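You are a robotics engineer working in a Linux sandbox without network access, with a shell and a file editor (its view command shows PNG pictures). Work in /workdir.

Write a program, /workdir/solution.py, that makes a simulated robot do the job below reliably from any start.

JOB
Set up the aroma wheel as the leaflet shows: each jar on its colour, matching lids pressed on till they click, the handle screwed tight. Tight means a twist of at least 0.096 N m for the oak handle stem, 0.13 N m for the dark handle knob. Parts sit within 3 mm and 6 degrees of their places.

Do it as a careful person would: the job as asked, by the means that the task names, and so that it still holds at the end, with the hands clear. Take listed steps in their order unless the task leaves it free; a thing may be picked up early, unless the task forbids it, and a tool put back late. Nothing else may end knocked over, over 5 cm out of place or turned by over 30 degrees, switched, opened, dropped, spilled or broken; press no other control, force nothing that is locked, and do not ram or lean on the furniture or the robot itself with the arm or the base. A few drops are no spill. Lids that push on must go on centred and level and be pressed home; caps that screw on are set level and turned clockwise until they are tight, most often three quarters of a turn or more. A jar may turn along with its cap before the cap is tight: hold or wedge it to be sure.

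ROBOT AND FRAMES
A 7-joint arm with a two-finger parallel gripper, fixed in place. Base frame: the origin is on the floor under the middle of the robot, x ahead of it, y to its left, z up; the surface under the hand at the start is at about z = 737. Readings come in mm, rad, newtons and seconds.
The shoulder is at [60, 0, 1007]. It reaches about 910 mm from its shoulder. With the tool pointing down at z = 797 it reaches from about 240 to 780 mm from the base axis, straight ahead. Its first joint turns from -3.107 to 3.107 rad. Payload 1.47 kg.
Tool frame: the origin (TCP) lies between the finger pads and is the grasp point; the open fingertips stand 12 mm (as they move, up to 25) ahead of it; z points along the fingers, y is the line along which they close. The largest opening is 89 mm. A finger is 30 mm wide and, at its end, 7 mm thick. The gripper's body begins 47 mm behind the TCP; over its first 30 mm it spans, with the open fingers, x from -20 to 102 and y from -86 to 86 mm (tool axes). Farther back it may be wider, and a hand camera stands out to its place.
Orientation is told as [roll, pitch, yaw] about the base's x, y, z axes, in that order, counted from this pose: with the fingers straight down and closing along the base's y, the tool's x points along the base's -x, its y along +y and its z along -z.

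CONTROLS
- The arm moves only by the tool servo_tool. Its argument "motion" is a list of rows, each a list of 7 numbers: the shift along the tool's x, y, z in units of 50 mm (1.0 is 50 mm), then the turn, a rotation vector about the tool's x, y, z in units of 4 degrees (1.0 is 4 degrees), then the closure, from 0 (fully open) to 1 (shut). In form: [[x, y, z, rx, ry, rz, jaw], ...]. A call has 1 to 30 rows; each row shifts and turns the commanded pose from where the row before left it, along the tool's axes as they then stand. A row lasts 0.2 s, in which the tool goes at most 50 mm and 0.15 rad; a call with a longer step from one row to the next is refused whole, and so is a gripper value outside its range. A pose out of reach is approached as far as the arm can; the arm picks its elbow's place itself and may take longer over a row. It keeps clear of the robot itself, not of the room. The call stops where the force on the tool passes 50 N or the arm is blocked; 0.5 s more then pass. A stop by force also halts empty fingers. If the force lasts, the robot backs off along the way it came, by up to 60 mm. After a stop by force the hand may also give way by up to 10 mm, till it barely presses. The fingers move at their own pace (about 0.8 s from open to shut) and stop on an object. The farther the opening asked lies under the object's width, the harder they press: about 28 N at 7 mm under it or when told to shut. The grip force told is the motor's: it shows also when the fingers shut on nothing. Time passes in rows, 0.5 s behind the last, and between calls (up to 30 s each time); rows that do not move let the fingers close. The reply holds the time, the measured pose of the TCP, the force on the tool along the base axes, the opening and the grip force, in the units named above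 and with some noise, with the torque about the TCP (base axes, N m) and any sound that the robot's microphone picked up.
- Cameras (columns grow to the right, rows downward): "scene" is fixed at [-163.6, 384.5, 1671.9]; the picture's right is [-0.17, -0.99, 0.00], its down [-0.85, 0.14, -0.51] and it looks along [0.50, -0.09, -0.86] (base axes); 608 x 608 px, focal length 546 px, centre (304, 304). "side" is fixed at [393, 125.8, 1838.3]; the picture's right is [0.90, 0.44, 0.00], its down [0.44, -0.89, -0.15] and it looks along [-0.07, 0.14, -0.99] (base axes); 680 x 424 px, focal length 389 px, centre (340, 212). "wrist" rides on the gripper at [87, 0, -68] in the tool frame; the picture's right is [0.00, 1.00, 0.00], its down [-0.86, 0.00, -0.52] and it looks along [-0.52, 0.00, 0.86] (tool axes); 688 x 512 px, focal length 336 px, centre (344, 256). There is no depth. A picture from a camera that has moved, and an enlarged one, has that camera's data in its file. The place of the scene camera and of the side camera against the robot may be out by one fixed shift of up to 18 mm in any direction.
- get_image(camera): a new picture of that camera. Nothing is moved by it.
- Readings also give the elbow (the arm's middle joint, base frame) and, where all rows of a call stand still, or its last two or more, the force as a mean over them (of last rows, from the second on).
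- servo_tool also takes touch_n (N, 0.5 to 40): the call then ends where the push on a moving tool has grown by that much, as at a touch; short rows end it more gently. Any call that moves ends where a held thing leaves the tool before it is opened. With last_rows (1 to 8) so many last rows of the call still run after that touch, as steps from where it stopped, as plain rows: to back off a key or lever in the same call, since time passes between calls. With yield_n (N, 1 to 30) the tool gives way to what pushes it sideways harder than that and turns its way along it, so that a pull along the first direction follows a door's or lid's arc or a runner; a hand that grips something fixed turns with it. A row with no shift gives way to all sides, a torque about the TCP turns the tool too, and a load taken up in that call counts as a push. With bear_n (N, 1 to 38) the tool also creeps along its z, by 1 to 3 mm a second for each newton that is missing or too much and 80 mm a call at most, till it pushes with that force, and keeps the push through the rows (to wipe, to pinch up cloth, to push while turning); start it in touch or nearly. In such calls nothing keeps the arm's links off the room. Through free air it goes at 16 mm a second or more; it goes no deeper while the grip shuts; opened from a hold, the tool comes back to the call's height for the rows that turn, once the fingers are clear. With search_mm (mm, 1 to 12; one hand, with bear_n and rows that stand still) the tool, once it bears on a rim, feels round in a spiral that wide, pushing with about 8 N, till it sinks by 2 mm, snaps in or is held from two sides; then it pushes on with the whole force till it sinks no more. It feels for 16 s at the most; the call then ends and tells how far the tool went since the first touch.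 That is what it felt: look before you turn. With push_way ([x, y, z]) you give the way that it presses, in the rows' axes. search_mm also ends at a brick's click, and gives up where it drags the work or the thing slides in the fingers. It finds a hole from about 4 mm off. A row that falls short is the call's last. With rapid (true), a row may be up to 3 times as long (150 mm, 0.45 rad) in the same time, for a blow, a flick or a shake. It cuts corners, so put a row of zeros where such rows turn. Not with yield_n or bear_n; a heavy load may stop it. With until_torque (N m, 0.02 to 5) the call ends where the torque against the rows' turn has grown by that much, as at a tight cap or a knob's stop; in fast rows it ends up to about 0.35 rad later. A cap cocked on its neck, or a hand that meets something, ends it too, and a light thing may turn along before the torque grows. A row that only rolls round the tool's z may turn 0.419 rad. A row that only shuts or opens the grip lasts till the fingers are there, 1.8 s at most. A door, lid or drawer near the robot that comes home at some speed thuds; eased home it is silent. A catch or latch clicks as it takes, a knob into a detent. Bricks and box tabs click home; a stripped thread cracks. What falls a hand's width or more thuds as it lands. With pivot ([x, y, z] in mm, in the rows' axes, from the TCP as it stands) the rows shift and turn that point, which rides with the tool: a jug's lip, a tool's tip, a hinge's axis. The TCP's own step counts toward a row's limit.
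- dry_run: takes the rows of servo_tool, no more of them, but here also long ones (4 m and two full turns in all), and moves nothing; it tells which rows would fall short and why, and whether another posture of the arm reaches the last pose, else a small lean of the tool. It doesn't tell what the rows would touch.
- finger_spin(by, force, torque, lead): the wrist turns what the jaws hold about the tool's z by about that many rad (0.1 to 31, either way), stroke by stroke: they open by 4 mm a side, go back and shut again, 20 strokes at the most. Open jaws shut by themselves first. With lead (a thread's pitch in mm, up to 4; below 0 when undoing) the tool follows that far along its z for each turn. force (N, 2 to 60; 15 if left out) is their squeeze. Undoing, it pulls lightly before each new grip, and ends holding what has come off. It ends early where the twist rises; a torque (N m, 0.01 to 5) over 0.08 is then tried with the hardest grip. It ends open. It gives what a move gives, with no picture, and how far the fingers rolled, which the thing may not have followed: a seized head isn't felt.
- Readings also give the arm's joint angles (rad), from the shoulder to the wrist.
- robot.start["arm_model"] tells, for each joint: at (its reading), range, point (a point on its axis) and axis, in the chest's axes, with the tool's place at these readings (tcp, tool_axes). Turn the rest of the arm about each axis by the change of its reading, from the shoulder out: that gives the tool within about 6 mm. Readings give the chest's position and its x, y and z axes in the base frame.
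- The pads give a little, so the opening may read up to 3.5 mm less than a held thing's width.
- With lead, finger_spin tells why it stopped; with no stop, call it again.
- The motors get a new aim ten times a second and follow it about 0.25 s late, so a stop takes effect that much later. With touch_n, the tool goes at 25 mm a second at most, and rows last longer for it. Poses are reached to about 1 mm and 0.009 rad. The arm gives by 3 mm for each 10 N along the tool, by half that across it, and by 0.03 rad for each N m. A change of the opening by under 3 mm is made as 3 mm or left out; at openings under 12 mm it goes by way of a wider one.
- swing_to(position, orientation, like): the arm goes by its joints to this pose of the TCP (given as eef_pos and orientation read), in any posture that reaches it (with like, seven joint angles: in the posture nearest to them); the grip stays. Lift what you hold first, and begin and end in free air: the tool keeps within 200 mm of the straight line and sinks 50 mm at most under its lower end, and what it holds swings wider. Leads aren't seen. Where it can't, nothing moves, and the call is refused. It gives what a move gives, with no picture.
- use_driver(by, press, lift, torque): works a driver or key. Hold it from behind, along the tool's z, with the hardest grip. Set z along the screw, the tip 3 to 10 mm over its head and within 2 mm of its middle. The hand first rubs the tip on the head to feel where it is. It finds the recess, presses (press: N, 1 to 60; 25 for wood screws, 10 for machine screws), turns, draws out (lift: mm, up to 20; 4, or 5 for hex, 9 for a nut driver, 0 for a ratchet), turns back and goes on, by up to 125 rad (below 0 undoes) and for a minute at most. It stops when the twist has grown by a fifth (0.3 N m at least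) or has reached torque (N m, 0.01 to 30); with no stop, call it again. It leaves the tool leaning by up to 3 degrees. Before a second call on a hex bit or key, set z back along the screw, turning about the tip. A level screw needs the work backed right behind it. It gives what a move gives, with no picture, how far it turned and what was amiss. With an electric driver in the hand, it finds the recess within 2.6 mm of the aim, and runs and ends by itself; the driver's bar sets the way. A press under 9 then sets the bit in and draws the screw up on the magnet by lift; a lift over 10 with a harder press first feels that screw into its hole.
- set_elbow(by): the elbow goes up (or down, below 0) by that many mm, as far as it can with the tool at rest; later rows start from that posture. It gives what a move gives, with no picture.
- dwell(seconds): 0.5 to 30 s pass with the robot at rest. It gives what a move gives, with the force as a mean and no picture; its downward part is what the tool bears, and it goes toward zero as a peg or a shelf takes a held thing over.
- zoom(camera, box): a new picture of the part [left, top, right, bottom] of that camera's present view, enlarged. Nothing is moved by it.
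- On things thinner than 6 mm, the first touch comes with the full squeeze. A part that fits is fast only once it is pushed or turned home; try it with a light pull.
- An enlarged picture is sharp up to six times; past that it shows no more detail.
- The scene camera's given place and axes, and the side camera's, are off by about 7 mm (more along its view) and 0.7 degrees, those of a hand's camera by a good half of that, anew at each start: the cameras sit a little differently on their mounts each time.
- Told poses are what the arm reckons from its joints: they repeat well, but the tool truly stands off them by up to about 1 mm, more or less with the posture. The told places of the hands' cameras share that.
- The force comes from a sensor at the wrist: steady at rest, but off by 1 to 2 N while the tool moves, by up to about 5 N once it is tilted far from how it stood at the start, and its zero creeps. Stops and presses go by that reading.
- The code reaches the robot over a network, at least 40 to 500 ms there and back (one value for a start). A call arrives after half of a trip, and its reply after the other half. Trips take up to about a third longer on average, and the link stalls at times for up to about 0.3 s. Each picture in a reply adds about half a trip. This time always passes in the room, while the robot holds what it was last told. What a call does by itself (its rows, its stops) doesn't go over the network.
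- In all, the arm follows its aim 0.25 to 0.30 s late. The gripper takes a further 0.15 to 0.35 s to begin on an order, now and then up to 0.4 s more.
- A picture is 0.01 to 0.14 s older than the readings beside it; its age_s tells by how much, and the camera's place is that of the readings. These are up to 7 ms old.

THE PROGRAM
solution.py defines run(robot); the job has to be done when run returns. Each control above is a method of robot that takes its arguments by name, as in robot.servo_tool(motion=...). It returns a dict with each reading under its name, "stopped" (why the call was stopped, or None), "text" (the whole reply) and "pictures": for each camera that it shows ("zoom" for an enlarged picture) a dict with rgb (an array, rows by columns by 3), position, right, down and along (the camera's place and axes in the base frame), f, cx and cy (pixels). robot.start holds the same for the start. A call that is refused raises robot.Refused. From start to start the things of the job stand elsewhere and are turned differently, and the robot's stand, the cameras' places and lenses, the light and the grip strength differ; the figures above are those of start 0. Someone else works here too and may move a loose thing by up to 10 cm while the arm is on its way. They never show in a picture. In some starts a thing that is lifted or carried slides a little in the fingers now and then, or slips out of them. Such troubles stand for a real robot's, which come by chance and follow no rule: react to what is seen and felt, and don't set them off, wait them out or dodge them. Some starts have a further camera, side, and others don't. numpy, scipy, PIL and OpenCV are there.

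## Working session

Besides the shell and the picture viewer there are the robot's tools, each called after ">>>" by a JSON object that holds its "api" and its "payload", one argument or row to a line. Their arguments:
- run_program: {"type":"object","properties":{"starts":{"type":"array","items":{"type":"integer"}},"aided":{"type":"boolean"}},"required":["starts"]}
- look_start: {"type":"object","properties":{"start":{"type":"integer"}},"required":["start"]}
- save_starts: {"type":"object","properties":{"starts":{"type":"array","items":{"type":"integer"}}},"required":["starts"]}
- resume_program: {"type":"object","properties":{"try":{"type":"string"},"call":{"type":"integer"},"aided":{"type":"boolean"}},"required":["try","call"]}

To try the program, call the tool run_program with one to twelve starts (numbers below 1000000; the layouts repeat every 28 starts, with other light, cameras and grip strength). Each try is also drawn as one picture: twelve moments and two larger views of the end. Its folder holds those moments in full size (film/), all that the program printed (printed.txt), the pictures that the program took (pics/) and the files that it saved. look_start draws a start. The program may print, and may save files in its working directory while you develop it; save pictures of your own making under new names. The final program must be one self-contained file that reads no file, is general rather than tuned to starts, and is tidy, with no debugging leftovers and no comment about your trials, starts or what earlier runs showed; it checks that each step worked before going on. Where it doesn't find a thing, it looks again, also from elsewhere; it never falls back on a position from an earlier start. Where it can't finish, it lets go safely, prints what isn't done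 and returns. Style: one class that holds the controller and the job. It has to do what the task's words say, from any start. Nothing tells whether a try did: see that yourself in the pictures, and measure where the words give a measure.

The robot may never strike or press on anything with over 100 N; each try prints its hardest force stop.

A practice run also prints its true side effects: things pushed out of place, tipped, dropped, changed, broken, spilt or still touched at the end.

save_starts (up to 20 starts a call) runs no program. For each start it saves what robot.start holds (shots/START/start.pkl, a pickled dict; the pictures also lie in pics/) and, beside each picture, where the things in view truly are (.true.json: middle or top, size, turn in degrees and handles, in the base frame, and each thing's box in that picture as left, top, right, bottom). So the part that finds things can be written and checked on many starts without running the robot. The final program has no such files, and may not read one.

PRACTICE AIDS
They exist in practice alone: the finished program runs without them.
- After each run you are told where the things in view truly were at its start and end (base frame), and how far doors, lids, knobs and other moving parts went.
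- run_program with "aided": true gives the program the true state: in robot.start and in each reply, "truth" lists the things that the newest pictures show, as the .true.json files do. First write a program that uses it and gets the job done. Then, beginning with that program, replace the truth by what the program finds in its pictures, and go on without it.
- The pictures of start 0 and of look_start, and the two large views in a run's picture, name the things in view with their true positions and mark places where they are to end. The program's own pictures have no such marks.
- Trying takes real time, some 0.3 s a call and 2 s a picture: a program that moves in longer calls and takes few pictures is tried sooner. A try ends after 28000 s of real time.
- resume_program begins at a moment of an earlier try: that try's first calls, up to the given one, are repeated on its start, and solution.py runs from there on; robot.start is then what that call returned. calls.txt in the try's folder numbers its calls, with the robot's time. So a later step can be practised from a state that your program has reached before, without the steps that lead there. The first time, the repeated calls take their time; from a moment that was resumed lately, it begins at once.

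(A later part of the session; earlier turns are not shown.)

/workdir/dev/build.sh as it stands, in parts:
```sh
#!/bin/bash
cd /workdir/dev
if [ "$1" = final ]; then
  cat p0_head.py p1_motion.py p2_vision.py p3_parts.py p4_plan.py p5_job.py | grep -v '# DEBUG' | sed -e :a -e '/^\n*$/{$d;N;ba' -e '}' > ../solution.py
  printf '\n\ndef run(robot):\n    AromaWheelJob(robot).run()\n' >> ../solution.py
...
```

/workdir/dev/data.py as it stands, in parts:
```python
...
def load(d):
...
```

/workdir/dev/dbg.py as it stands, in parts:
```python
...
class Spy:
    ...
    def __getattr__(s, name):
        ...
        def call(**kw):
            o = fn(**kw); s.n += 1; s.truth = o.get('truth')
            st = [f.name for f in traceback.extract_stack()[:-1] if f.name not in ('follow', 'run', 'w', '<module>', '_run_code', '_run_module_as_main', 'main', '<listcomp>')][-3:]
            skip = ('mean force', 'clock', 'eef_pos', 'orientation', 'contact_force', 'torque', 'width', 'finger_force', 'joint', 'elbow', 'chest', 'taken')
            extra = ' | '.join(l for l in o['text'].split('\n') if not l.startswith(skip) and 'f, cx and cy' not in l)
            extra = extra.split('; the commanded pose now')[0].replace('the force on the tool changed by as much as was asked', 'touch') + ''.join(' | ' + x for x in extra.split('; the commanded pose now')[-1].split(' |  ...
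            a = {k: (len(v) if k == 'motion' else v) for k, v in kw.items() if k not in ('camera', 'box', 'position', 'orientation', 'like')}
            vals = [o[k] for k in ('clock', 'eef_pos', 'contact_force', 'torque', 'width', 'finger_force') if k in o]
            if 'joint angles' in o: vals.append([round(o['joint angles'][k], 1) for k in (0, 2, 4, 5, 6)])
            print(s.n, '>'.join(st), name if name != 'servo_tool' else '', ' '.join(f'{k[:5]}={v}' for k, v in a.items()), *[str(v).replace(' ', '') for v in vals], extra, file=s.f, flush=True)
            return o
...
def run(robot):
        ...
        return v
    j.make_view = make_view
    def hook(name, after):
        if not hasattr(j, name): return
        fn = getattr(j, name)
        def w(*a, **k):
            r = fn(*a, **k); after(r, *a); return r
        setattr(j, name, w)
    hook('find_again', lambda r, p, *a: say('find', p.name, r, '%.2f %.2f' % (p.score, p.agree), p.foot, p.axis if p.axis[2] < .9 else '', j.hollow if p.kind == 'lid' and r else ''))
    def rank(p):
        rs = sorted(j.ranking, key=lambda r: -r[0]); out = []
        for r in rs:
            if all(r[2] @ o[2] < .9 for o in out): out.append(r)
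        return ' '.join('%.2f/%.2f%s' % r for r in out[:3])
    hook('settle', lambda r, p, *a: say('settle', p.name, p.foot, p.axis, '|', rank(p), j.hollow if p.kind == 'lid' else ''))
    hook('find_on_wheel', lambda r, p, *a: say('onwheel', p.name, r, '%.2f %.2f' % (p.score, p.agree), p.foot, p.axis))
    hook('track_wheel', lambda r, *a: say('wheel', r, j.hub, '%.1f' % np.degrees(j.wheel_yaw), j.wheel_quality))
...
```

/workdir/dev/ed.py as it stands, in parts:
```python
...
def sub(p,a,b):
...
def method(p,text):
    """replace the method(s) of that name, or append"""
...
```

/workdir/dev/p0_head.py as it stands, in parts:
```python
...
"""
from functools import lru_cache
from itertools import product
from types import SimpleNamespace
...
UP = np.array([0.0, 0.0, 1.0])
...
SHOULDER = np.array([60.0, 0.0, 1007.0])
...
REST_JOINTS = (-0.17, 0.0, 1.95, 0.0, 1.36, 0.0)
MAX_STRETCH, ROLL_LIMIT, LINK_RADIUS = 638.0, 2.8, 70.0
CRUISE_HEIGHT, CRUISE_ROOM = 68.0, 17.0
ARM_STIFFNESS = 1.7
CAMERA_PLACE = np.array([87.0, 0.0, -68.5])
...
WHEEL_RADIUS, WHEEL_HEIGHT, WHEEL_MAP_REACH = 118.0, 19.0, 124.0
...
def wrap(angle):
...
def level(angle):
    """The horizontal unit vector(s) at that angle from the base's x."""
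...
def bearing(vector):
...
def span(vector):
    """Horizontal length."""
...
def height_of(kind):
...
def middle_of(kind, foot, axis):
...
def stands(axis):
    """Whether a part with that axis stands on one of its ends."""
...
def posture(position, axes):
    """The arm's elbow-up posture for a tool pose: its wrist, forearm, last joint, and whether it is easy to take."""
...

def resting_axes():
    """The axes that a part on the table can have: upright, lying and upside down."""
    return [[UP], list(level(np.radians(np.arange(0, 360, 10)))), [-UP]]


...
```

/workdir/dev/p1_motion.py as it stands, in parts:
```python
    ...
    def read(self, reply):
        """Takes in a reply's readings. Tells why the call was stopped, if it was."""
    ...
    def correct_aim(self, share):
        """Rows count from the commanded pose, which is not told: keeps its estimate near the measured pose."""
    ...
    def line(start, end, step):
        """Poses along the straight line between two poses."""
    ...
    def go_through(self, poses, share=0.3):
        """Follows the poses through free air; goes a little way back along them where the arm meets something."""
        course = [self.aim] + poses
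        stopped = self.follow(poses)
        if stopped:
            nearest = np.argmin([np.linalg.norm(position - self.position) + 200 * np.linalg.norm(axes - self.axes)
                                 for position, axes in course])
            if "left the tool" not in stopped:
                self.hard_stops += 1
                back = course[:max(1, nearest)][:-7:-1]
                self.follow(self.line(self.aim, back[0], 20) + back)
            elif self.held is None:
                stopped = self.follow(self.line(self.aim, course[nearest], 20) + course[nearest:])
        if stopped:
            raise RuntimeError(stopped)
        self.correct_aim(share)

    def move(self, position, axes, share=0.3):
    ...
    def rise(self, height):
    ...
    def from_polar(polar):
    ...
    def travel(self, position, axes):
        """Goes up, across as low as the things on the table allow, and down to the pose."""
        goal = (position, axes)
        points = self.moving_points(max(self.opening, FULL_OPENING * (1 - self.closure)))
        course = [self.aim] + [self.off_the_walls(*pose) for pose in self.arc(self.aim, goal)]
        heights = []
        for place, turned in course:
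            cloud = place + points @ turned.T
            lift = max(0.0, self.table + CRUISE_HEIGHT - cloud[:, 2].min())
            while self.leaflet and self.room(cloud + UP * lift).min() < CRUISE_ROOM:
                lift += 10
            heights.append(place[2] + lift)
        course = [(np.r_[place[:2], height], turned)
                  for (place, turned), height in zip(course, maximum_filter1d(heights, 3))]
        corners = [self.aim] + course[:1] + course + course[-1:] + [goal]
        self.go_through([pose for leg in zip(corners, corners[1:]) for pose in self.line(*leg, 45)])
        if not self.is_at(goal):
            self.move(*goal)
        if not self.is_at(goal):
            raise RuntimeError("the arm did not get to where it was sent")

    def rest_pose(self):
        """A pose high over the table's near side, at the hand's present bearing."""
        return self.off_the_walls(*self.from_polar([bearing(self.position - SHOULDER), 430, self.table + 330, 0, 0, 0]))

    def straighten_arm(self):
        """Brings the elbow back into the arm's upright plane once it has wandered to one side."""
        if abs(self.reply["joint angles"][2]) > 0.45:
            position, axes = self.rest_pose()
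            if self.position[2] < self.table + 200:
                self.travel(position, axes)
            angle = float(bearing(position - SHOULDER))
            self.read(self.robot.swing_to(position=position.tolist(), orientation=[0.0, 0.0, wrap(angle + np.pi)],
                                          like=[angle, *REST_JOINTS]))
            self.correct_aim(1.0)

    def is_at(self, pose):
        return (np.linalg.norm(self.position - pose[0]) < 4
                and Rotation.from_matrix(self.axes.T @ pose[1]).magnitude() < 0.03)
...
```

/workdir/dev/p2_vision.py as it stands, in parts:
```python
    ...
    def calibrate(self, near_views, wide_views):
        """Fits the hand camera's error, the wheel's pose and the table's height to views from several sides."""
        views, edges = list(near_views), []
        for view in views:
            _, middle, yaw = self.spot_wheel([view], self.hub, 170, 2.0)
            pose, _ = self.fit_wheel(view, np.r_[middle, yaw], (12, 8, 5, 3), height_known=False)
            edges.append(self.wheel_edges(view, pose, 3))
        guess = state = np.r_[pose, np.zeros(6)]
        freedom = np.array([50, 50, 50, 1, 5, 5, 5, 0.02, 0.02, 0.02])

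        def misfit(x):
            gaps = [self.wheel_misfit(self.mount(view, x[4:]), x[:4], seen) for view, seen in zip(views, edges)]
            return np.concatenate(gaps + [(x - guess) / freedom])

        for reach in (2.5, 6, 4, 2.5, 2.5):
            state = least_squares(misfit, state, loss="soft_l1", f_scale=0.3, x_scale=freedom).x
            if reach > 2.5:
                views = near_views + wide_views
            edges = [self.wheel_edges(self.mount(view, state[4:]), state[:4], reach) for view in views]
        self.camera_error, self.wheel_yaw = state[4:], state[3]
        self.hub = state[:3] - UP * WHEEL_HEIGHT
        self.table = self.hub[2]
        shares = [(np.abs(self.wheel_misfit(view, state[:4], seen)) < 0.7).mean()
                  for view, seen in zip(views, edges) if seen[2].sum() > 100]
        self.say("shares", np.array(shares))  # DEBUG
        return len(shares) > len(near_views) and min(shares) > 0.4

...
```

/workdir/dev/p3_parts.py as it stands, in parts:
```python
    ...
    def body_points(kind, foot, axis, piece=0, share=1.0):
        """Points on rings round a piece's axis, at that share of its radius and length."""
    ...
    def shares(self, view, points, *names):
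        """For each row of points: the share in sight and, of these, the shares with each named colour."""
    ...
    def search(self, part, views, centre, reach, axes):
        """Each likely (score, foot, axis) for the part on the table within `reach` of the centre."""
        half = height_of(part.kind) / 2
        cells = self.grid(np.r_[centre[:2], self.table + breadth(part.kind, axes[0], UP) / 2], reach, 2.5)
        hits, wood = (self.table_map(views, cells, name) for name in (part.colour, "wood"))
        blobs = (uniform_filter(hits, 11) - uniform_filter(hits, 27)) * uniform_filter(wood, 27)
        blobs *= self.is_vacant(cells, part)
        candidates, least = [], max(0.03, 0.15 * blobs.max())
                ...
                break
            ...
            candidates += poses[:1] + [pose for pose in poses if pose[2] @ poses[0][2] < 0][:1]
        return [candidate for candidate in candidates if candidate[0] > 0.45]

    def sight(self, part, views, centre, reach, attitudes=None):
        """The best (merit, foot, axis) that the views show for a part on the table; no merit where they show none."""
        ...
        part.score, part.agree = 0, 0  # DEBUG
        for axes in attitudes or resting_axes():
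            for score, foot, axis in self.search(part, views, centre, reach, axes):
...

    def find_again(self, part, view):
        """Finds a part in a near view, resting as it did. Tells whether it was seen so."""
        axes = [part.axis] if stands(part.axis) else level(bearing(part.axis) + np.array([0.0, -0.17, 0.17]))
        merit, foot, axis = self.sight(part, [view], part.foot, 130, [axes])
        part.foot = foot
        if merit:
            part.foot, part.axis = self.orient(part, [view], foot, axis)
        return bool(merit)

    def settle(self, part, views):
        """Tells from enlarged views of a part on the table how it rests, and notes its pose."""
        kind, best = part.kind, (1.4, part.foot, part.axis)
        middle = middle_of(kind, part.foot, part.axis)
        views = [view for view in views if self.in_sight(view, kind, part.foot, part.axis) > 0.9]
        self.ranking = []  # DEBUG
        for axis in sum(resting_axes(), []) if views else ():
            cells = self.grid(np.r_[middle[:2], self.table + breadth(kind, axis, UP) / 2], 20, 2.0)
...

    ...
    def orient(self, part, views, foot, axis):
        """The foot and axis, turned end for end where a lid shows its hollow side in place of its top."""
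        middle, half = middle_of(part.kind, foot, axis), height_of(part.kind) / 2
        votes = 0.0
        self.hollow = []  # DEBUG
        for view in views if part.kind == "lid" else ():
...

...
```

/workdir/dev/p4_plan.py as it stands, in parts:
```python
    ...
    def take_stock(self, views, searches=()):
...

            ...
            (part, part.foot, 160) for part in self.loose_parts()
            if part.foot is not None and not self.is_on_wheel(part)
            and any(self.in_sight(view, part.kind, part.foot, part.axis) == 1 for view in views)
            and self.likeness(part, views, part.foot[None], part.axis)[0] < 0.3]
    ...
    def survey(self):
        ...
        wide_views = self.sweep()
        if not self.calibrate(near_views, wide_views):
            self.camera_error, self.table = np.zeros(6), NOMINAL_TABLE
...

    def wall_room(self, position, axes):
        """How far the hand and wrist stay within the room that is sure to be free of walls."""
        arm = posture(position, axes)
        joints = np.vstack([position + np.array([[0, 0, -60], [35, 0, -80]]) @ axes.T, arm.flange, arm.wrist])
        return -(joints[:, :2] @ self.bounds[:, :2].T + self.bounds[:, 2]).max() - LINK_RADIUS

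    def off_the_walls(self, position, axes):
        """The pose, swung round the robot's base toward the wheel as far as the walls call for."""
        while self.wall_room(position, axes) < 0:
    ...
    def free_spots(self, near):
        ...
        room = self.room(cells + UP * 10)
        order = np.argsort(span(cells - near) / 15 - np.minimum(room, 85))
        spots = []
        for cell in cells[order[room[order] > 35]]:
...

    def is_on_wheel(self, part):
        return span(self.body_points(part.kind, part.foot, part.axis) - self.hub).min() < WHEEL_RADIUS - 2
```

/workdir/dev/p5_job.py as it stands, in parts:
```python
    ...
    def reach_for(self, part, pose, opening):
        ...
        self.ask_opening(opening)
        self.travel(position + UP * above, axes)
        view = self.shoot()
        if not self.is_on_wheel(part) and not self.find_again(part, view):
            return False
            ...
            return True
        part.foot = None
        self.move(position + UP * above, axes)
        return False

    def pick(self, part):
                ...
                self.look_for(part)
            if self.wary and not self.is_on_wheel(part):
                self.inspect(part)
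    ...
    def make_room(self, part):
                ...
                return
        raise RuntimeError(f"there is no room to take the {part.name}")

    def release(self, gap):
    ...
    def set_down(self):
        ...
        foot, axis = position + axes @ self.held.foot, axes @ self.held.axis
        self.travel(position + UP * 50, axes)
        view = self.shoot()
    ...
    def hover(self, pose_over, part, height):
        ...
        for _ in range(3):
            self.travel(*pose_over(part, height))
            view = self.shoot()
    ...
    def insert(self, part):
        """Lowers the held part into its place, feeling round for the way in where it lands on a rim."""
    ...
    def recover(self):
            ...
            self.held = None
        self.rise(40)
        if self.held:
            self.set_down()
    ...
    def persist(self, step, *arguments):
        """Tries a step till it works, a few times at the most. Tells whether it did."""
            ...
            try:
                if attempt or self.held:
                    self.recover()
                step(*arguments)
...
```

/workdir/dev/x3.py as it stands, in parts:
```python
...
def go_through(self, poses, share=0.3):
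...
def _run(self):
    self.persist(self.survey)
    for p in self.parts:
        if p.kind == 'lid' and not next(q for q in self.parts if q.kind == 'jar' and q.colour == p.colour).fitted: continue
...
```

```bash
cd /workdir; grep -l "set_elbow" runs/*/calls.txt | head; grep -h -B1 -A1 "set_elbow" runs/*/trace.txt | cut -c1-260 | head -30; rm -f /tmp/m.png; python3 -c "
import cv2,numpy as np,json
ims=[]
for s in ('013_start16','015_start13','015_start24','015_start23'):
    import os
    f='runs/%s/pics/000_scene.png'%s
    print(s, json.load(open(f[:-4]+'.json')) if os.path.exists(f[:-4]+'.json') else os.listdir('runs/%s/pics'%s)[:4])
"; ls runs/015_start13 runs/015_start13/film | head -40
```

```text
runs/007_start2/calls.txt
runs/009_start17/calls.txt
runs/009_start19/calls.txt
runs/009_start2/calls.txt
runs/010_start2/calls.txt
runs/011_start2/calls.txt
runs/012_start0/calls.txt
runs/012_start1/calls.txt
runs/012_start12/calls.txt
runs/012_start17/calls.txt
41 take_upright>pick>travel  motio=18 95.8 [625.8,190.4,871.9] [0.1,0.0,0.3] [-0.02,0.02,0.01] 43.6 0.1 [-0.8,0.5,1.1,-0.3] 
42 take_upright>pick>raise_elbow set_elbow by=150 97.0 [625.9,190.6,872.2] [0.3,0.0,-0.2] [0.0,0.05,0.0] 43.6 0.0 [-0.4,0.3,1.0,-0.2] out of reach, approached as far as the arm can: row 1
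43 take_upright>pick>shoot get_image  
--
177 take_upright>pick>travel  motio=8 544.3 [20.1,581.5,827.9] [-0.5,0.0,0.0] [0.01,-0.08,-0.02] 50.4 0.0 [0.7,-0.5,1.0,0.3] 
178 take_upright>pick>raise_elbow set_elbow by=150 545.6 [20.0,581.5,827.8] [-1.0,0.0,-0.1] [0.0,-0.14,-0.01] 50.4 0.1 [0.1,-0.1,0.9,0.1] out of reach, approached as far as the arm can: row 1
179 take_upright>pick>shoot get_image  
--
42 take_upright>pick>travel  motio=20 97.1 [331.4,581.5,875.4] [0.1,0.0,-0.1] [0.0,0.02,0.0] 43.7 0.0 [-1.0,0.8,1.3,-0.4] 
43 take_upright>pick>raise_elbow set_elbow by=150 98.5 [331.9,581.1,875.6] [0.0,-0.3,-0.6] [0.04,0.01,0.0] 43.7 0.1 [-0.4,0.3,1.2,-0.2] out of reach, approached as far as the arm can: row 1
44 take_upright>pick>shoot get_image  
--
96 take_upright>pick>travel  motio=13 435.2 [182.9,462.1,830.6] [0.2,-0.6,-1.1] [0.08,0.03,0.01] 50.5 0.1 [0.6,-0.2,0.8,0.2] 
97 take_upright>pick>raise_elbow set_elbow by=150 436.2 [182.1,461.8,831.0] [0.2,-0.6,-1.1] [0.08,0.03,0.0] 50.5 0.1 [0.6,-0.2,0.8,0.2] out of reach, approached as far as the arm can: row 1
98 take_upright>pick>shoot get_image  
--
113 take_upright>pick>travel  motio=13 458.3 [239.1,387.3,831.2] [0.0,-0.6,-1.2] [0.09,0.01,0.0] 50.8 0.0 [0.6,-0.1,0.7,0.1] 
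114 take_upright>pick>raise_elbow set_elbow by=150 459.3 [239.3,387.3,831.3] [0.0,-0.4,-1.3] [0.06,0.0,0.01] 50.8 0.1 [0.6,-0.1,0.7,0.1] out of reach, approached as far as the arm can: row 1
115 take_upright>pick>shoot get_image  
--
131 take_upright>pick>travel  motio=15 482.4 [69.8,459.4,830.8] [0.3,-0.2,-1.4] [0.04,0.04,0.0] 50.5 0.0 [0.7,-0.2,0.7,0.2] 
132 take_upright>pick>raise_elbow set_elbow by=150 483.4 [69.9,459.5,830.9] [0.2,-0.3,-1.3] [0.04,0.03,0.0] 50.5 0.1 [0.7,-0.2,0.7,0.2] out of reach, approached as far as the arm can: row 1
133 take_upright>pick>shoot get_image  
--
150 take_upright>pick>travel  motio=13 508.7 [226.3,551.8,830.4] [0.3,-0.4,-1.2] [0.06,0.04,0.01] 50.5 0.0 [0.5,-0.3,0.9,0.2] 
151 take_upright>pick>raise_elbow set_elbow by=150 509.8 [226.7,552.0,830.5] [0.2,-0.4,-1.4] [0.05,0.03,0.0] 50.5 0.1 [0.3,-0.2,0.9,0.1] out of reach, approached as far as the arm can: row 1
152 take_upright>pick>shoot get_image  
--
216 take_upright>pick>travel  motio=30 614.5 [325.2,179.4,831.7] [0.4,-0.6,-1.4] [0.09,0.07,0.0] 50.5 0.1 [0.8,0.4,0.7,-0.3] 
217 take_upright>pick>raise_elbow set_elbow by=150 615.7 [324.9,179.3,831.5] [0.3,-0.4,-1.6] [0.07,0.06,0.0] 50.5 0.0 [0.6,0.3,0.7,-0.2] out of reach, approached as far as the arm can: row 1
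013_start16 {'position': [808.1, -719.4, 1552.9], 'right': [0.8924, 0.4512, 0.0], 'down': [0.3286, -0.6499, -0.6853], 'along': [-0.3092, 0.6116, -0.7282], 'f': 675.8, 'cx': 304.0, 'cy': 304.0, 'age_s': 0.08}
015_start13 {'position': [249.1, -329.7, 1506.7], 'right': [0.9742, -0.2257, 0.0], 'down': [-0.1569, -0.6773, -0.7188], 'along': [0.1622, 0.7003, -0.6952], 'f': 597.2, 'cx': 304.0, 'cy': 304.0, 'age_s': 0.048}
015_start24 {'position': [658.5, -396.1, 1619.4], 'right': [0.9195, 0.3932, 0.0], 'down': [0.3308, -0.7736, -0.5406], 'along': [-0.2125, 0.497, -0.8413], 'f': 631.9, 'cx': 304.0, 'cy': 304.0, 'age_s': 0.094}
015_start23 {'position': [-78.4, 371.7, 1599.2], 'right': [-0.2474, -0.9689, 0.0], 'down': [-0.7816, 0.1996, -0.591], 'along': [0.5726, -0.1462, -0.8067], 'f': 609.4, 'cx': 304.0, 'cy': 304.0, 'age_s': 0.077}
runs/015_start13:
calls.txt
film
film.png
log.pkl
pics
printed.txt
solution.py
trace.txt

runs/015_start13/film:
00_0s.png
01_13s.png
02_33s.png
03_47s.png
04_61s.png
05_102s.png
06_126s.png
07_146s.png
08_166s.png
09_184s.png
10_216s.png
11_232s.png
```

```bash
cd /workdir; rm -f /tmp/m.png; python3 -c "
import cv2,numpy as np,json,os
ims=[]
for f in ('015_start13/pics/000_scene.png','015_start24/pics/000_scene.png','015_start13/film/11_232s.png'):
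    im=cv2.imread('runs/'+f); print(im.shape); ims.append(cv2.resize(im,(int(im.shape[1]*520/im.shape[0]),520)))
cv2.imwrite('/tmp/m.png',np.hstack(ims))
"
```

```text
(608, 608, 3)
(608, 608, 3)
(400, 640, 3)
```

View /tmp/m.png

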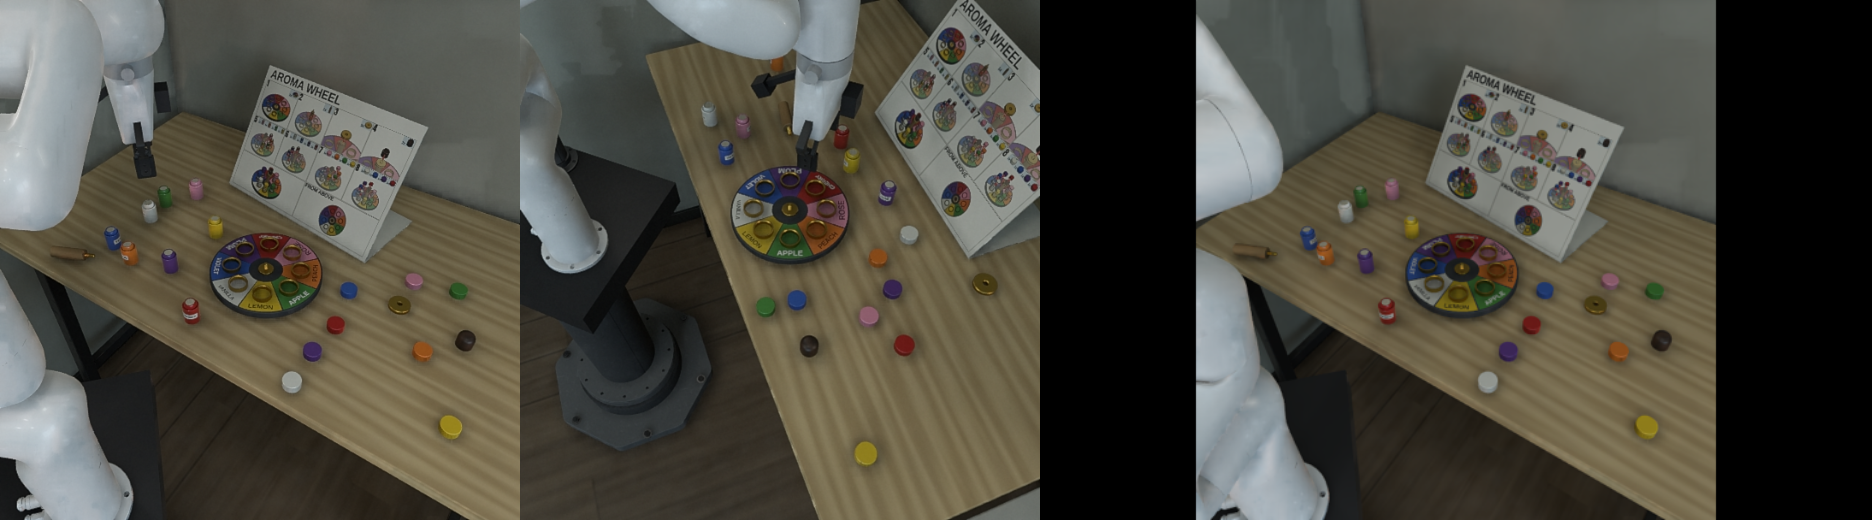

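```bash
cd /workdir; cp -r dev dev_bak015; python3 - <<'E'
import json,glob,numpy as np
out=[]
for d in sorted(glob.glob('shots/*'),key=lambda s:int(s.split('/')[1])):
    pts={}
    for f in glob.glob(d+'/pics/*.true.json'):
        t=json.load(open(f)); t=t if isinstance(t,list) else t.get('things',t)
        for x in t:
            c=x.get('centre') or x.get('top')
            if c: pts[x['name']]=c
    b={k:np.arctan2(c[1],c[0]-60) for k,c in pts.items() if 'jar' in k or 'collar' in k}
    w=[np.arctan2(c[1],c[0]-60) for k,c in pts.items() if 'wheel' in k or 'base' in k]
    out.append('%s: hub %s %.2f..%.2f'%(d[6:],np.round(w[:1],2),min(b.values()),max(b.values())))
print(' | '.join(out))
E
python3 - <<'E'
import sys; sys.path.insert(0,'/workdir/dev')
from ed import *
sub('p0_head.py','''def resting_axes():
    """The axes that a part on the table can have: upright, lying and upside down."""
    return [[UP], list(level(np.radians(np.arange(0, 360, 10)))), [-UP]]
''','''def resting_axes(kind):
    """The axes that a part on the table can have: upright, lying and, where its outline tells so, upside down."""
    return [[UP], list(level(np.radians(np.arange(0, 360, 10))))] + [[-UP]] * (kind in ("jar", "knob"))
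''')
sub('p0_head.py','''MAX_STRETCH, ROLL_LIMIT, LINK_RADIUS = 638.0, 2.8, 70.0
''','''MAX_STRETCH, ROLL_LIMIT, LINK_RADIUS = 638.0, 2.8, 70.0
MAST_BEARING = 1.93
''')
sub('p3_parts.py','attitudes or resting_axes():','attitudes or resting_axes(part.kind):')
sub('p3_parts.py','sum(resting_axes(), [])','sum(resting_axes(kind), [])')
sub('p3_parts.py','''        """The foot and axis, turned end for end where a lid shows its hollow side in place of its top."""
        middle, half = middle_of(part.kind, foot, axis), height_of(part.kind) / 2
        votes = 0.0
''','''        """The foot and axis, turned end for end if need be: a lid's foot is hollow, the collar's is its lower face."""
        middle, half = middle_of(part.kind, foot, axis), height_of(part.kind) / 2
        votes = axis[2] if part.kind == "collar" else 0.0
''')
sub('p3_parts.py','''        return [candidate for candidate in candidates if candidate[0] > 0.45]
''','''        return [(score, *pose) for score, *pose in candidates if score > 0.45 and not self.is_on_wheel(part.kind, *pose)]
''')
method('p3_parts.py','''
    def find_again(self, part, view):
        """Finds a part in a near view, resting as it did; one that was just inspected need only cover its place."""
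        axes = [part.axis] if stands(part.axis) else level(bearing(part.axis) + np.array([0.0, -0.17, 0.17]))
        merit, foot, axis = self.sight(part, [view], part.foot, 130, [axes])
        body = self.body_points(part.kind, part.foot, part.axis, share=0.7)
        _, coloured, bare = self.shares(view, body[None], part.colour, "wood")
        self.cover = (coloured[0], bare[0])  # DEBUG
        if merit:
            part.foot, part.axis = (foot, axis) if self.wary else self.orient(part, [view], foot, axis)
        elif not (self.wary and coloured[0] >= 2 * bare[0]):
            part.foot = None
        return part.foot is not None
''')
sub('p4_plan.py','''    def is_on_wheel(self, part):
        return span(self.body_points(part.kind, part.foot, part.axis) - self.hub).min() < WHEEL_RADIUS - 2
''','''    def is_on_wheel(self, kind, foot, axis):
        return span(self.body_points(kind, foot, axis) - self.hub).min() < WHEEL_RADIUS - 4
''')
sub('p4_plan.py','not self.is_on_wheel(part)\n','not self.is_on_wheel(part.kind, part.foot, part.axis)\n')
sub('p5_job.py','if not self.is_on_wheel(part) and not self.find_again','if not self.is_on_wheel(part.kind, foot, axis) and not self.find_again')
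sub('p5_job.py','if self.wary and not self.is_on_wheel(part):','if self.wary and not self.is_on_wheel(part.kind, part.foot, part.axis):')
sub('p5_job.py','''                return
        raise RuntimeError(f"there is no room to take the {part.name}")''','''                return
        part.foot = None
        raise RuntimeError(f"there is no room to take the {part.name}")''')
sub('p5_job.py','''            try:
                if attempt or self.held:''','''            try:
                self.wary = attempt > 0
                if attempt or self.held:''')
sub('p5_job.py','''        self.rise(40)
        if self.held:''','''        if self.position[2] < self.table + 200:
            self.rise(40)
        if self.held:''')
sub('p4_plan.py','self.calibrate(near_views, wide_views):','self.calibrate(near_views, wide_views[:-2]):')
sub('p2_vision.py','min(shares) > 0.4','np.percentile(shares, 25) > 0.5')
sub('p1_motion.py','''                self.hard_stops += 1
''','''                self.hard_stops += "robot's body" not in stopped
''')
sub('p1_motion.py','''        self.go_through([pose for leg in zip(corners, corners[1:]) for pose in self.line(*leg, 45)])
        if not self.is_at(goal):
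            self.move(*goal)
        if not self.is_at(goal):
            raise RuntimeError("the arm did not get to where it was sent")
''','''        self.go_through([pose for leg in zip(corners, corners[1:]) for pose in self.line(*leg, 45)])
        if not self.is_at(goal):
            self.move(*goal)

    def arrive(self, position, axes):
        """Travels to a pose that has to be reached exactly."""
        self.travel(position, axes)
        if not self.is_at((position, axes)):
            raise RuntimeError("the arm did not get to where it was sent")
''')
sub('p5_job.py','self.travel(position + UP * above, axes)','self.arrive(position + UP * above, axes)')
sub('p5_job.py','self.travel(position + UP * 50, axes)','self.arrive(position + UP * 50, axes)')
sub('p5_job.py','self.travel(*pose_over(part, height))','self.arrive(*pose_over(part, height))')
method('p1_motion.py','''
    def rest_pose(self):
        """A pose high over the table's near side, at about the hand's present bearing."""
        angle = min(bearing(self.position - SHOULDER), MAST_BEARING - 0.7)
        return self.off_the_walls(*self.from_polar([angle, 430, self.table + 330, 0, 0, 0]))
''')
method('p1_motion.py','''
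    def straighten_arm(self):
        """Brings the elbow back into the arm's upright plane once it has wandered to one side."""
        if abs(self.reply["joint angles"][2]) > 0.45:
            position, axes = self.rest_pose()
            if self.position[2] < self.table + 200 or span(self.position - position) > 250:
                self.travel(position, axes)
            angle = float(bearing(position - SHOULDER))
            with suppress(self.robot.Refused):
                self.read(self.robot.swing_to(position=position.tolist(), orientation=[0.0, 0.0, wrap(angle + np.pi)],
                                              like=[angle, *REST_JOINTS]))
            self.correct_aim(1.0)
''')
sub('p0_head.py','from functools import lru_cache\n','from contextlib import suppress\nfrom functools import lru_cache\n')
method('p4_plan.py','''
    def wall_room(self, position, axes):
        """How far the hand and wrist stay within the room that is sure to be free of walls and the robot's mast."""
        arm = posture(position, axes)
        joints = np.vstack([position + np.array([[0, 0, -60], [35, 0, -80]]) @ axes.T, arm.flange, arm.wrist])
        from_mast = (MAST_BEARING - bearing((joints - SHOULDER).T).max()) * 300
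        return min(from_mast, -(joints[:, :2] @ self.bounds[:, :2].T + self.bounds[:, 2]).max() - LINK_RADIUS)
''')
sub('p4_plan.py','''        order = np.argsort(span(cells - near) / 15 - np.minimum(room, 85))
''','''        toward_mast = np.maximum(0, bearing((cells - SHOULDER).T) - MAST_BEARING / 2)
        order = np.argsort(span(cells - near) / 15 + 150 * toward_mast - np.minimum(room, 85))
''')
sub('dbg.py',"j.hollow if p.kind == 'lid' and r else ''))","getattr(j, 'hollow', '') if p.kind == 'lid' and r else '', np.array(j.cover)))")
sub('dbg.py',"o = fn(**kw); s.n += 1;","o = fn(**kw); s.n += 1; assert s.n < 2000, 'too long';")
sub('x3.py',"    self.persist(self.survey)\n","    if not self.persist(self.survey): return\n")
E
dev/build.sh x3.py; grep -n "is_on_wheel" solution.py
```

```text
0: hub [0.78] 0.12..1.46 | 1: hub [0.93] 0.04..1.48 | 2: hub [0.74] -0.11..1.55 | 3: hub [0.92] 0.26..1.61 | 4: hub [0.6] -0.16..1.33 | 5: hub [0.94] 0.11..1.57 | 6: hub [0.88] 0.17..1.55 | 7: hub [0.18] -0.60..0.99 | 8: hub [0.64] -0.03..1.33 | 9: hub [0.64] -0.06..1.50 | 10: hub [0.4] -0.23..0.96 | 11: hub [0.71] -0.01..1.55 | 12: hub [0.79] 0.02..1.59 | 13: hub [0.83] -0.02..1.48 | 14: hub [0.39] -0.34..1.44 | 15: hub [0.56] -0.05..1.33 | 16: hub [-0.08] -0.82..0.55 | 17: hub [0.79] -0.00..1.46 | 18: hub [0.94] -0.03..1.72 | 19: hub [0.82] 0.06..1.64 | 20: hub [0.59] -0.13..1.31 | 21: hub [0.84] -0.06..1.46 | 22: hub [0.89] 0.13..1.63 | 23: hub [0.66] 0.03..1.27 | 24: hub [0.56] -0.24..1.34 | 25: hub [0.22] -0.75..0.96 | 26: hub [0.74] -0.03..1.51 | 27: hub [0.79] 0.20..1.44
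732:        return [(score, *pose) for score, *pose in candidates if score > 0.45 and not self.is_on_wheel(part.kind, *pose)]
944:            if part.foot is not None and not self.is_on_wheel(part.kind, part.foot, part.axis)
1252:    def is_on_wheel(self, kind, foot, axis):
1267:        if not self.is_on_wheel(part.kind, foot, axis) and not self.find_again(part, view):
1293:            if self.wary and not self.is_on_wheel(part.kind, part.foot, part.axis):
```

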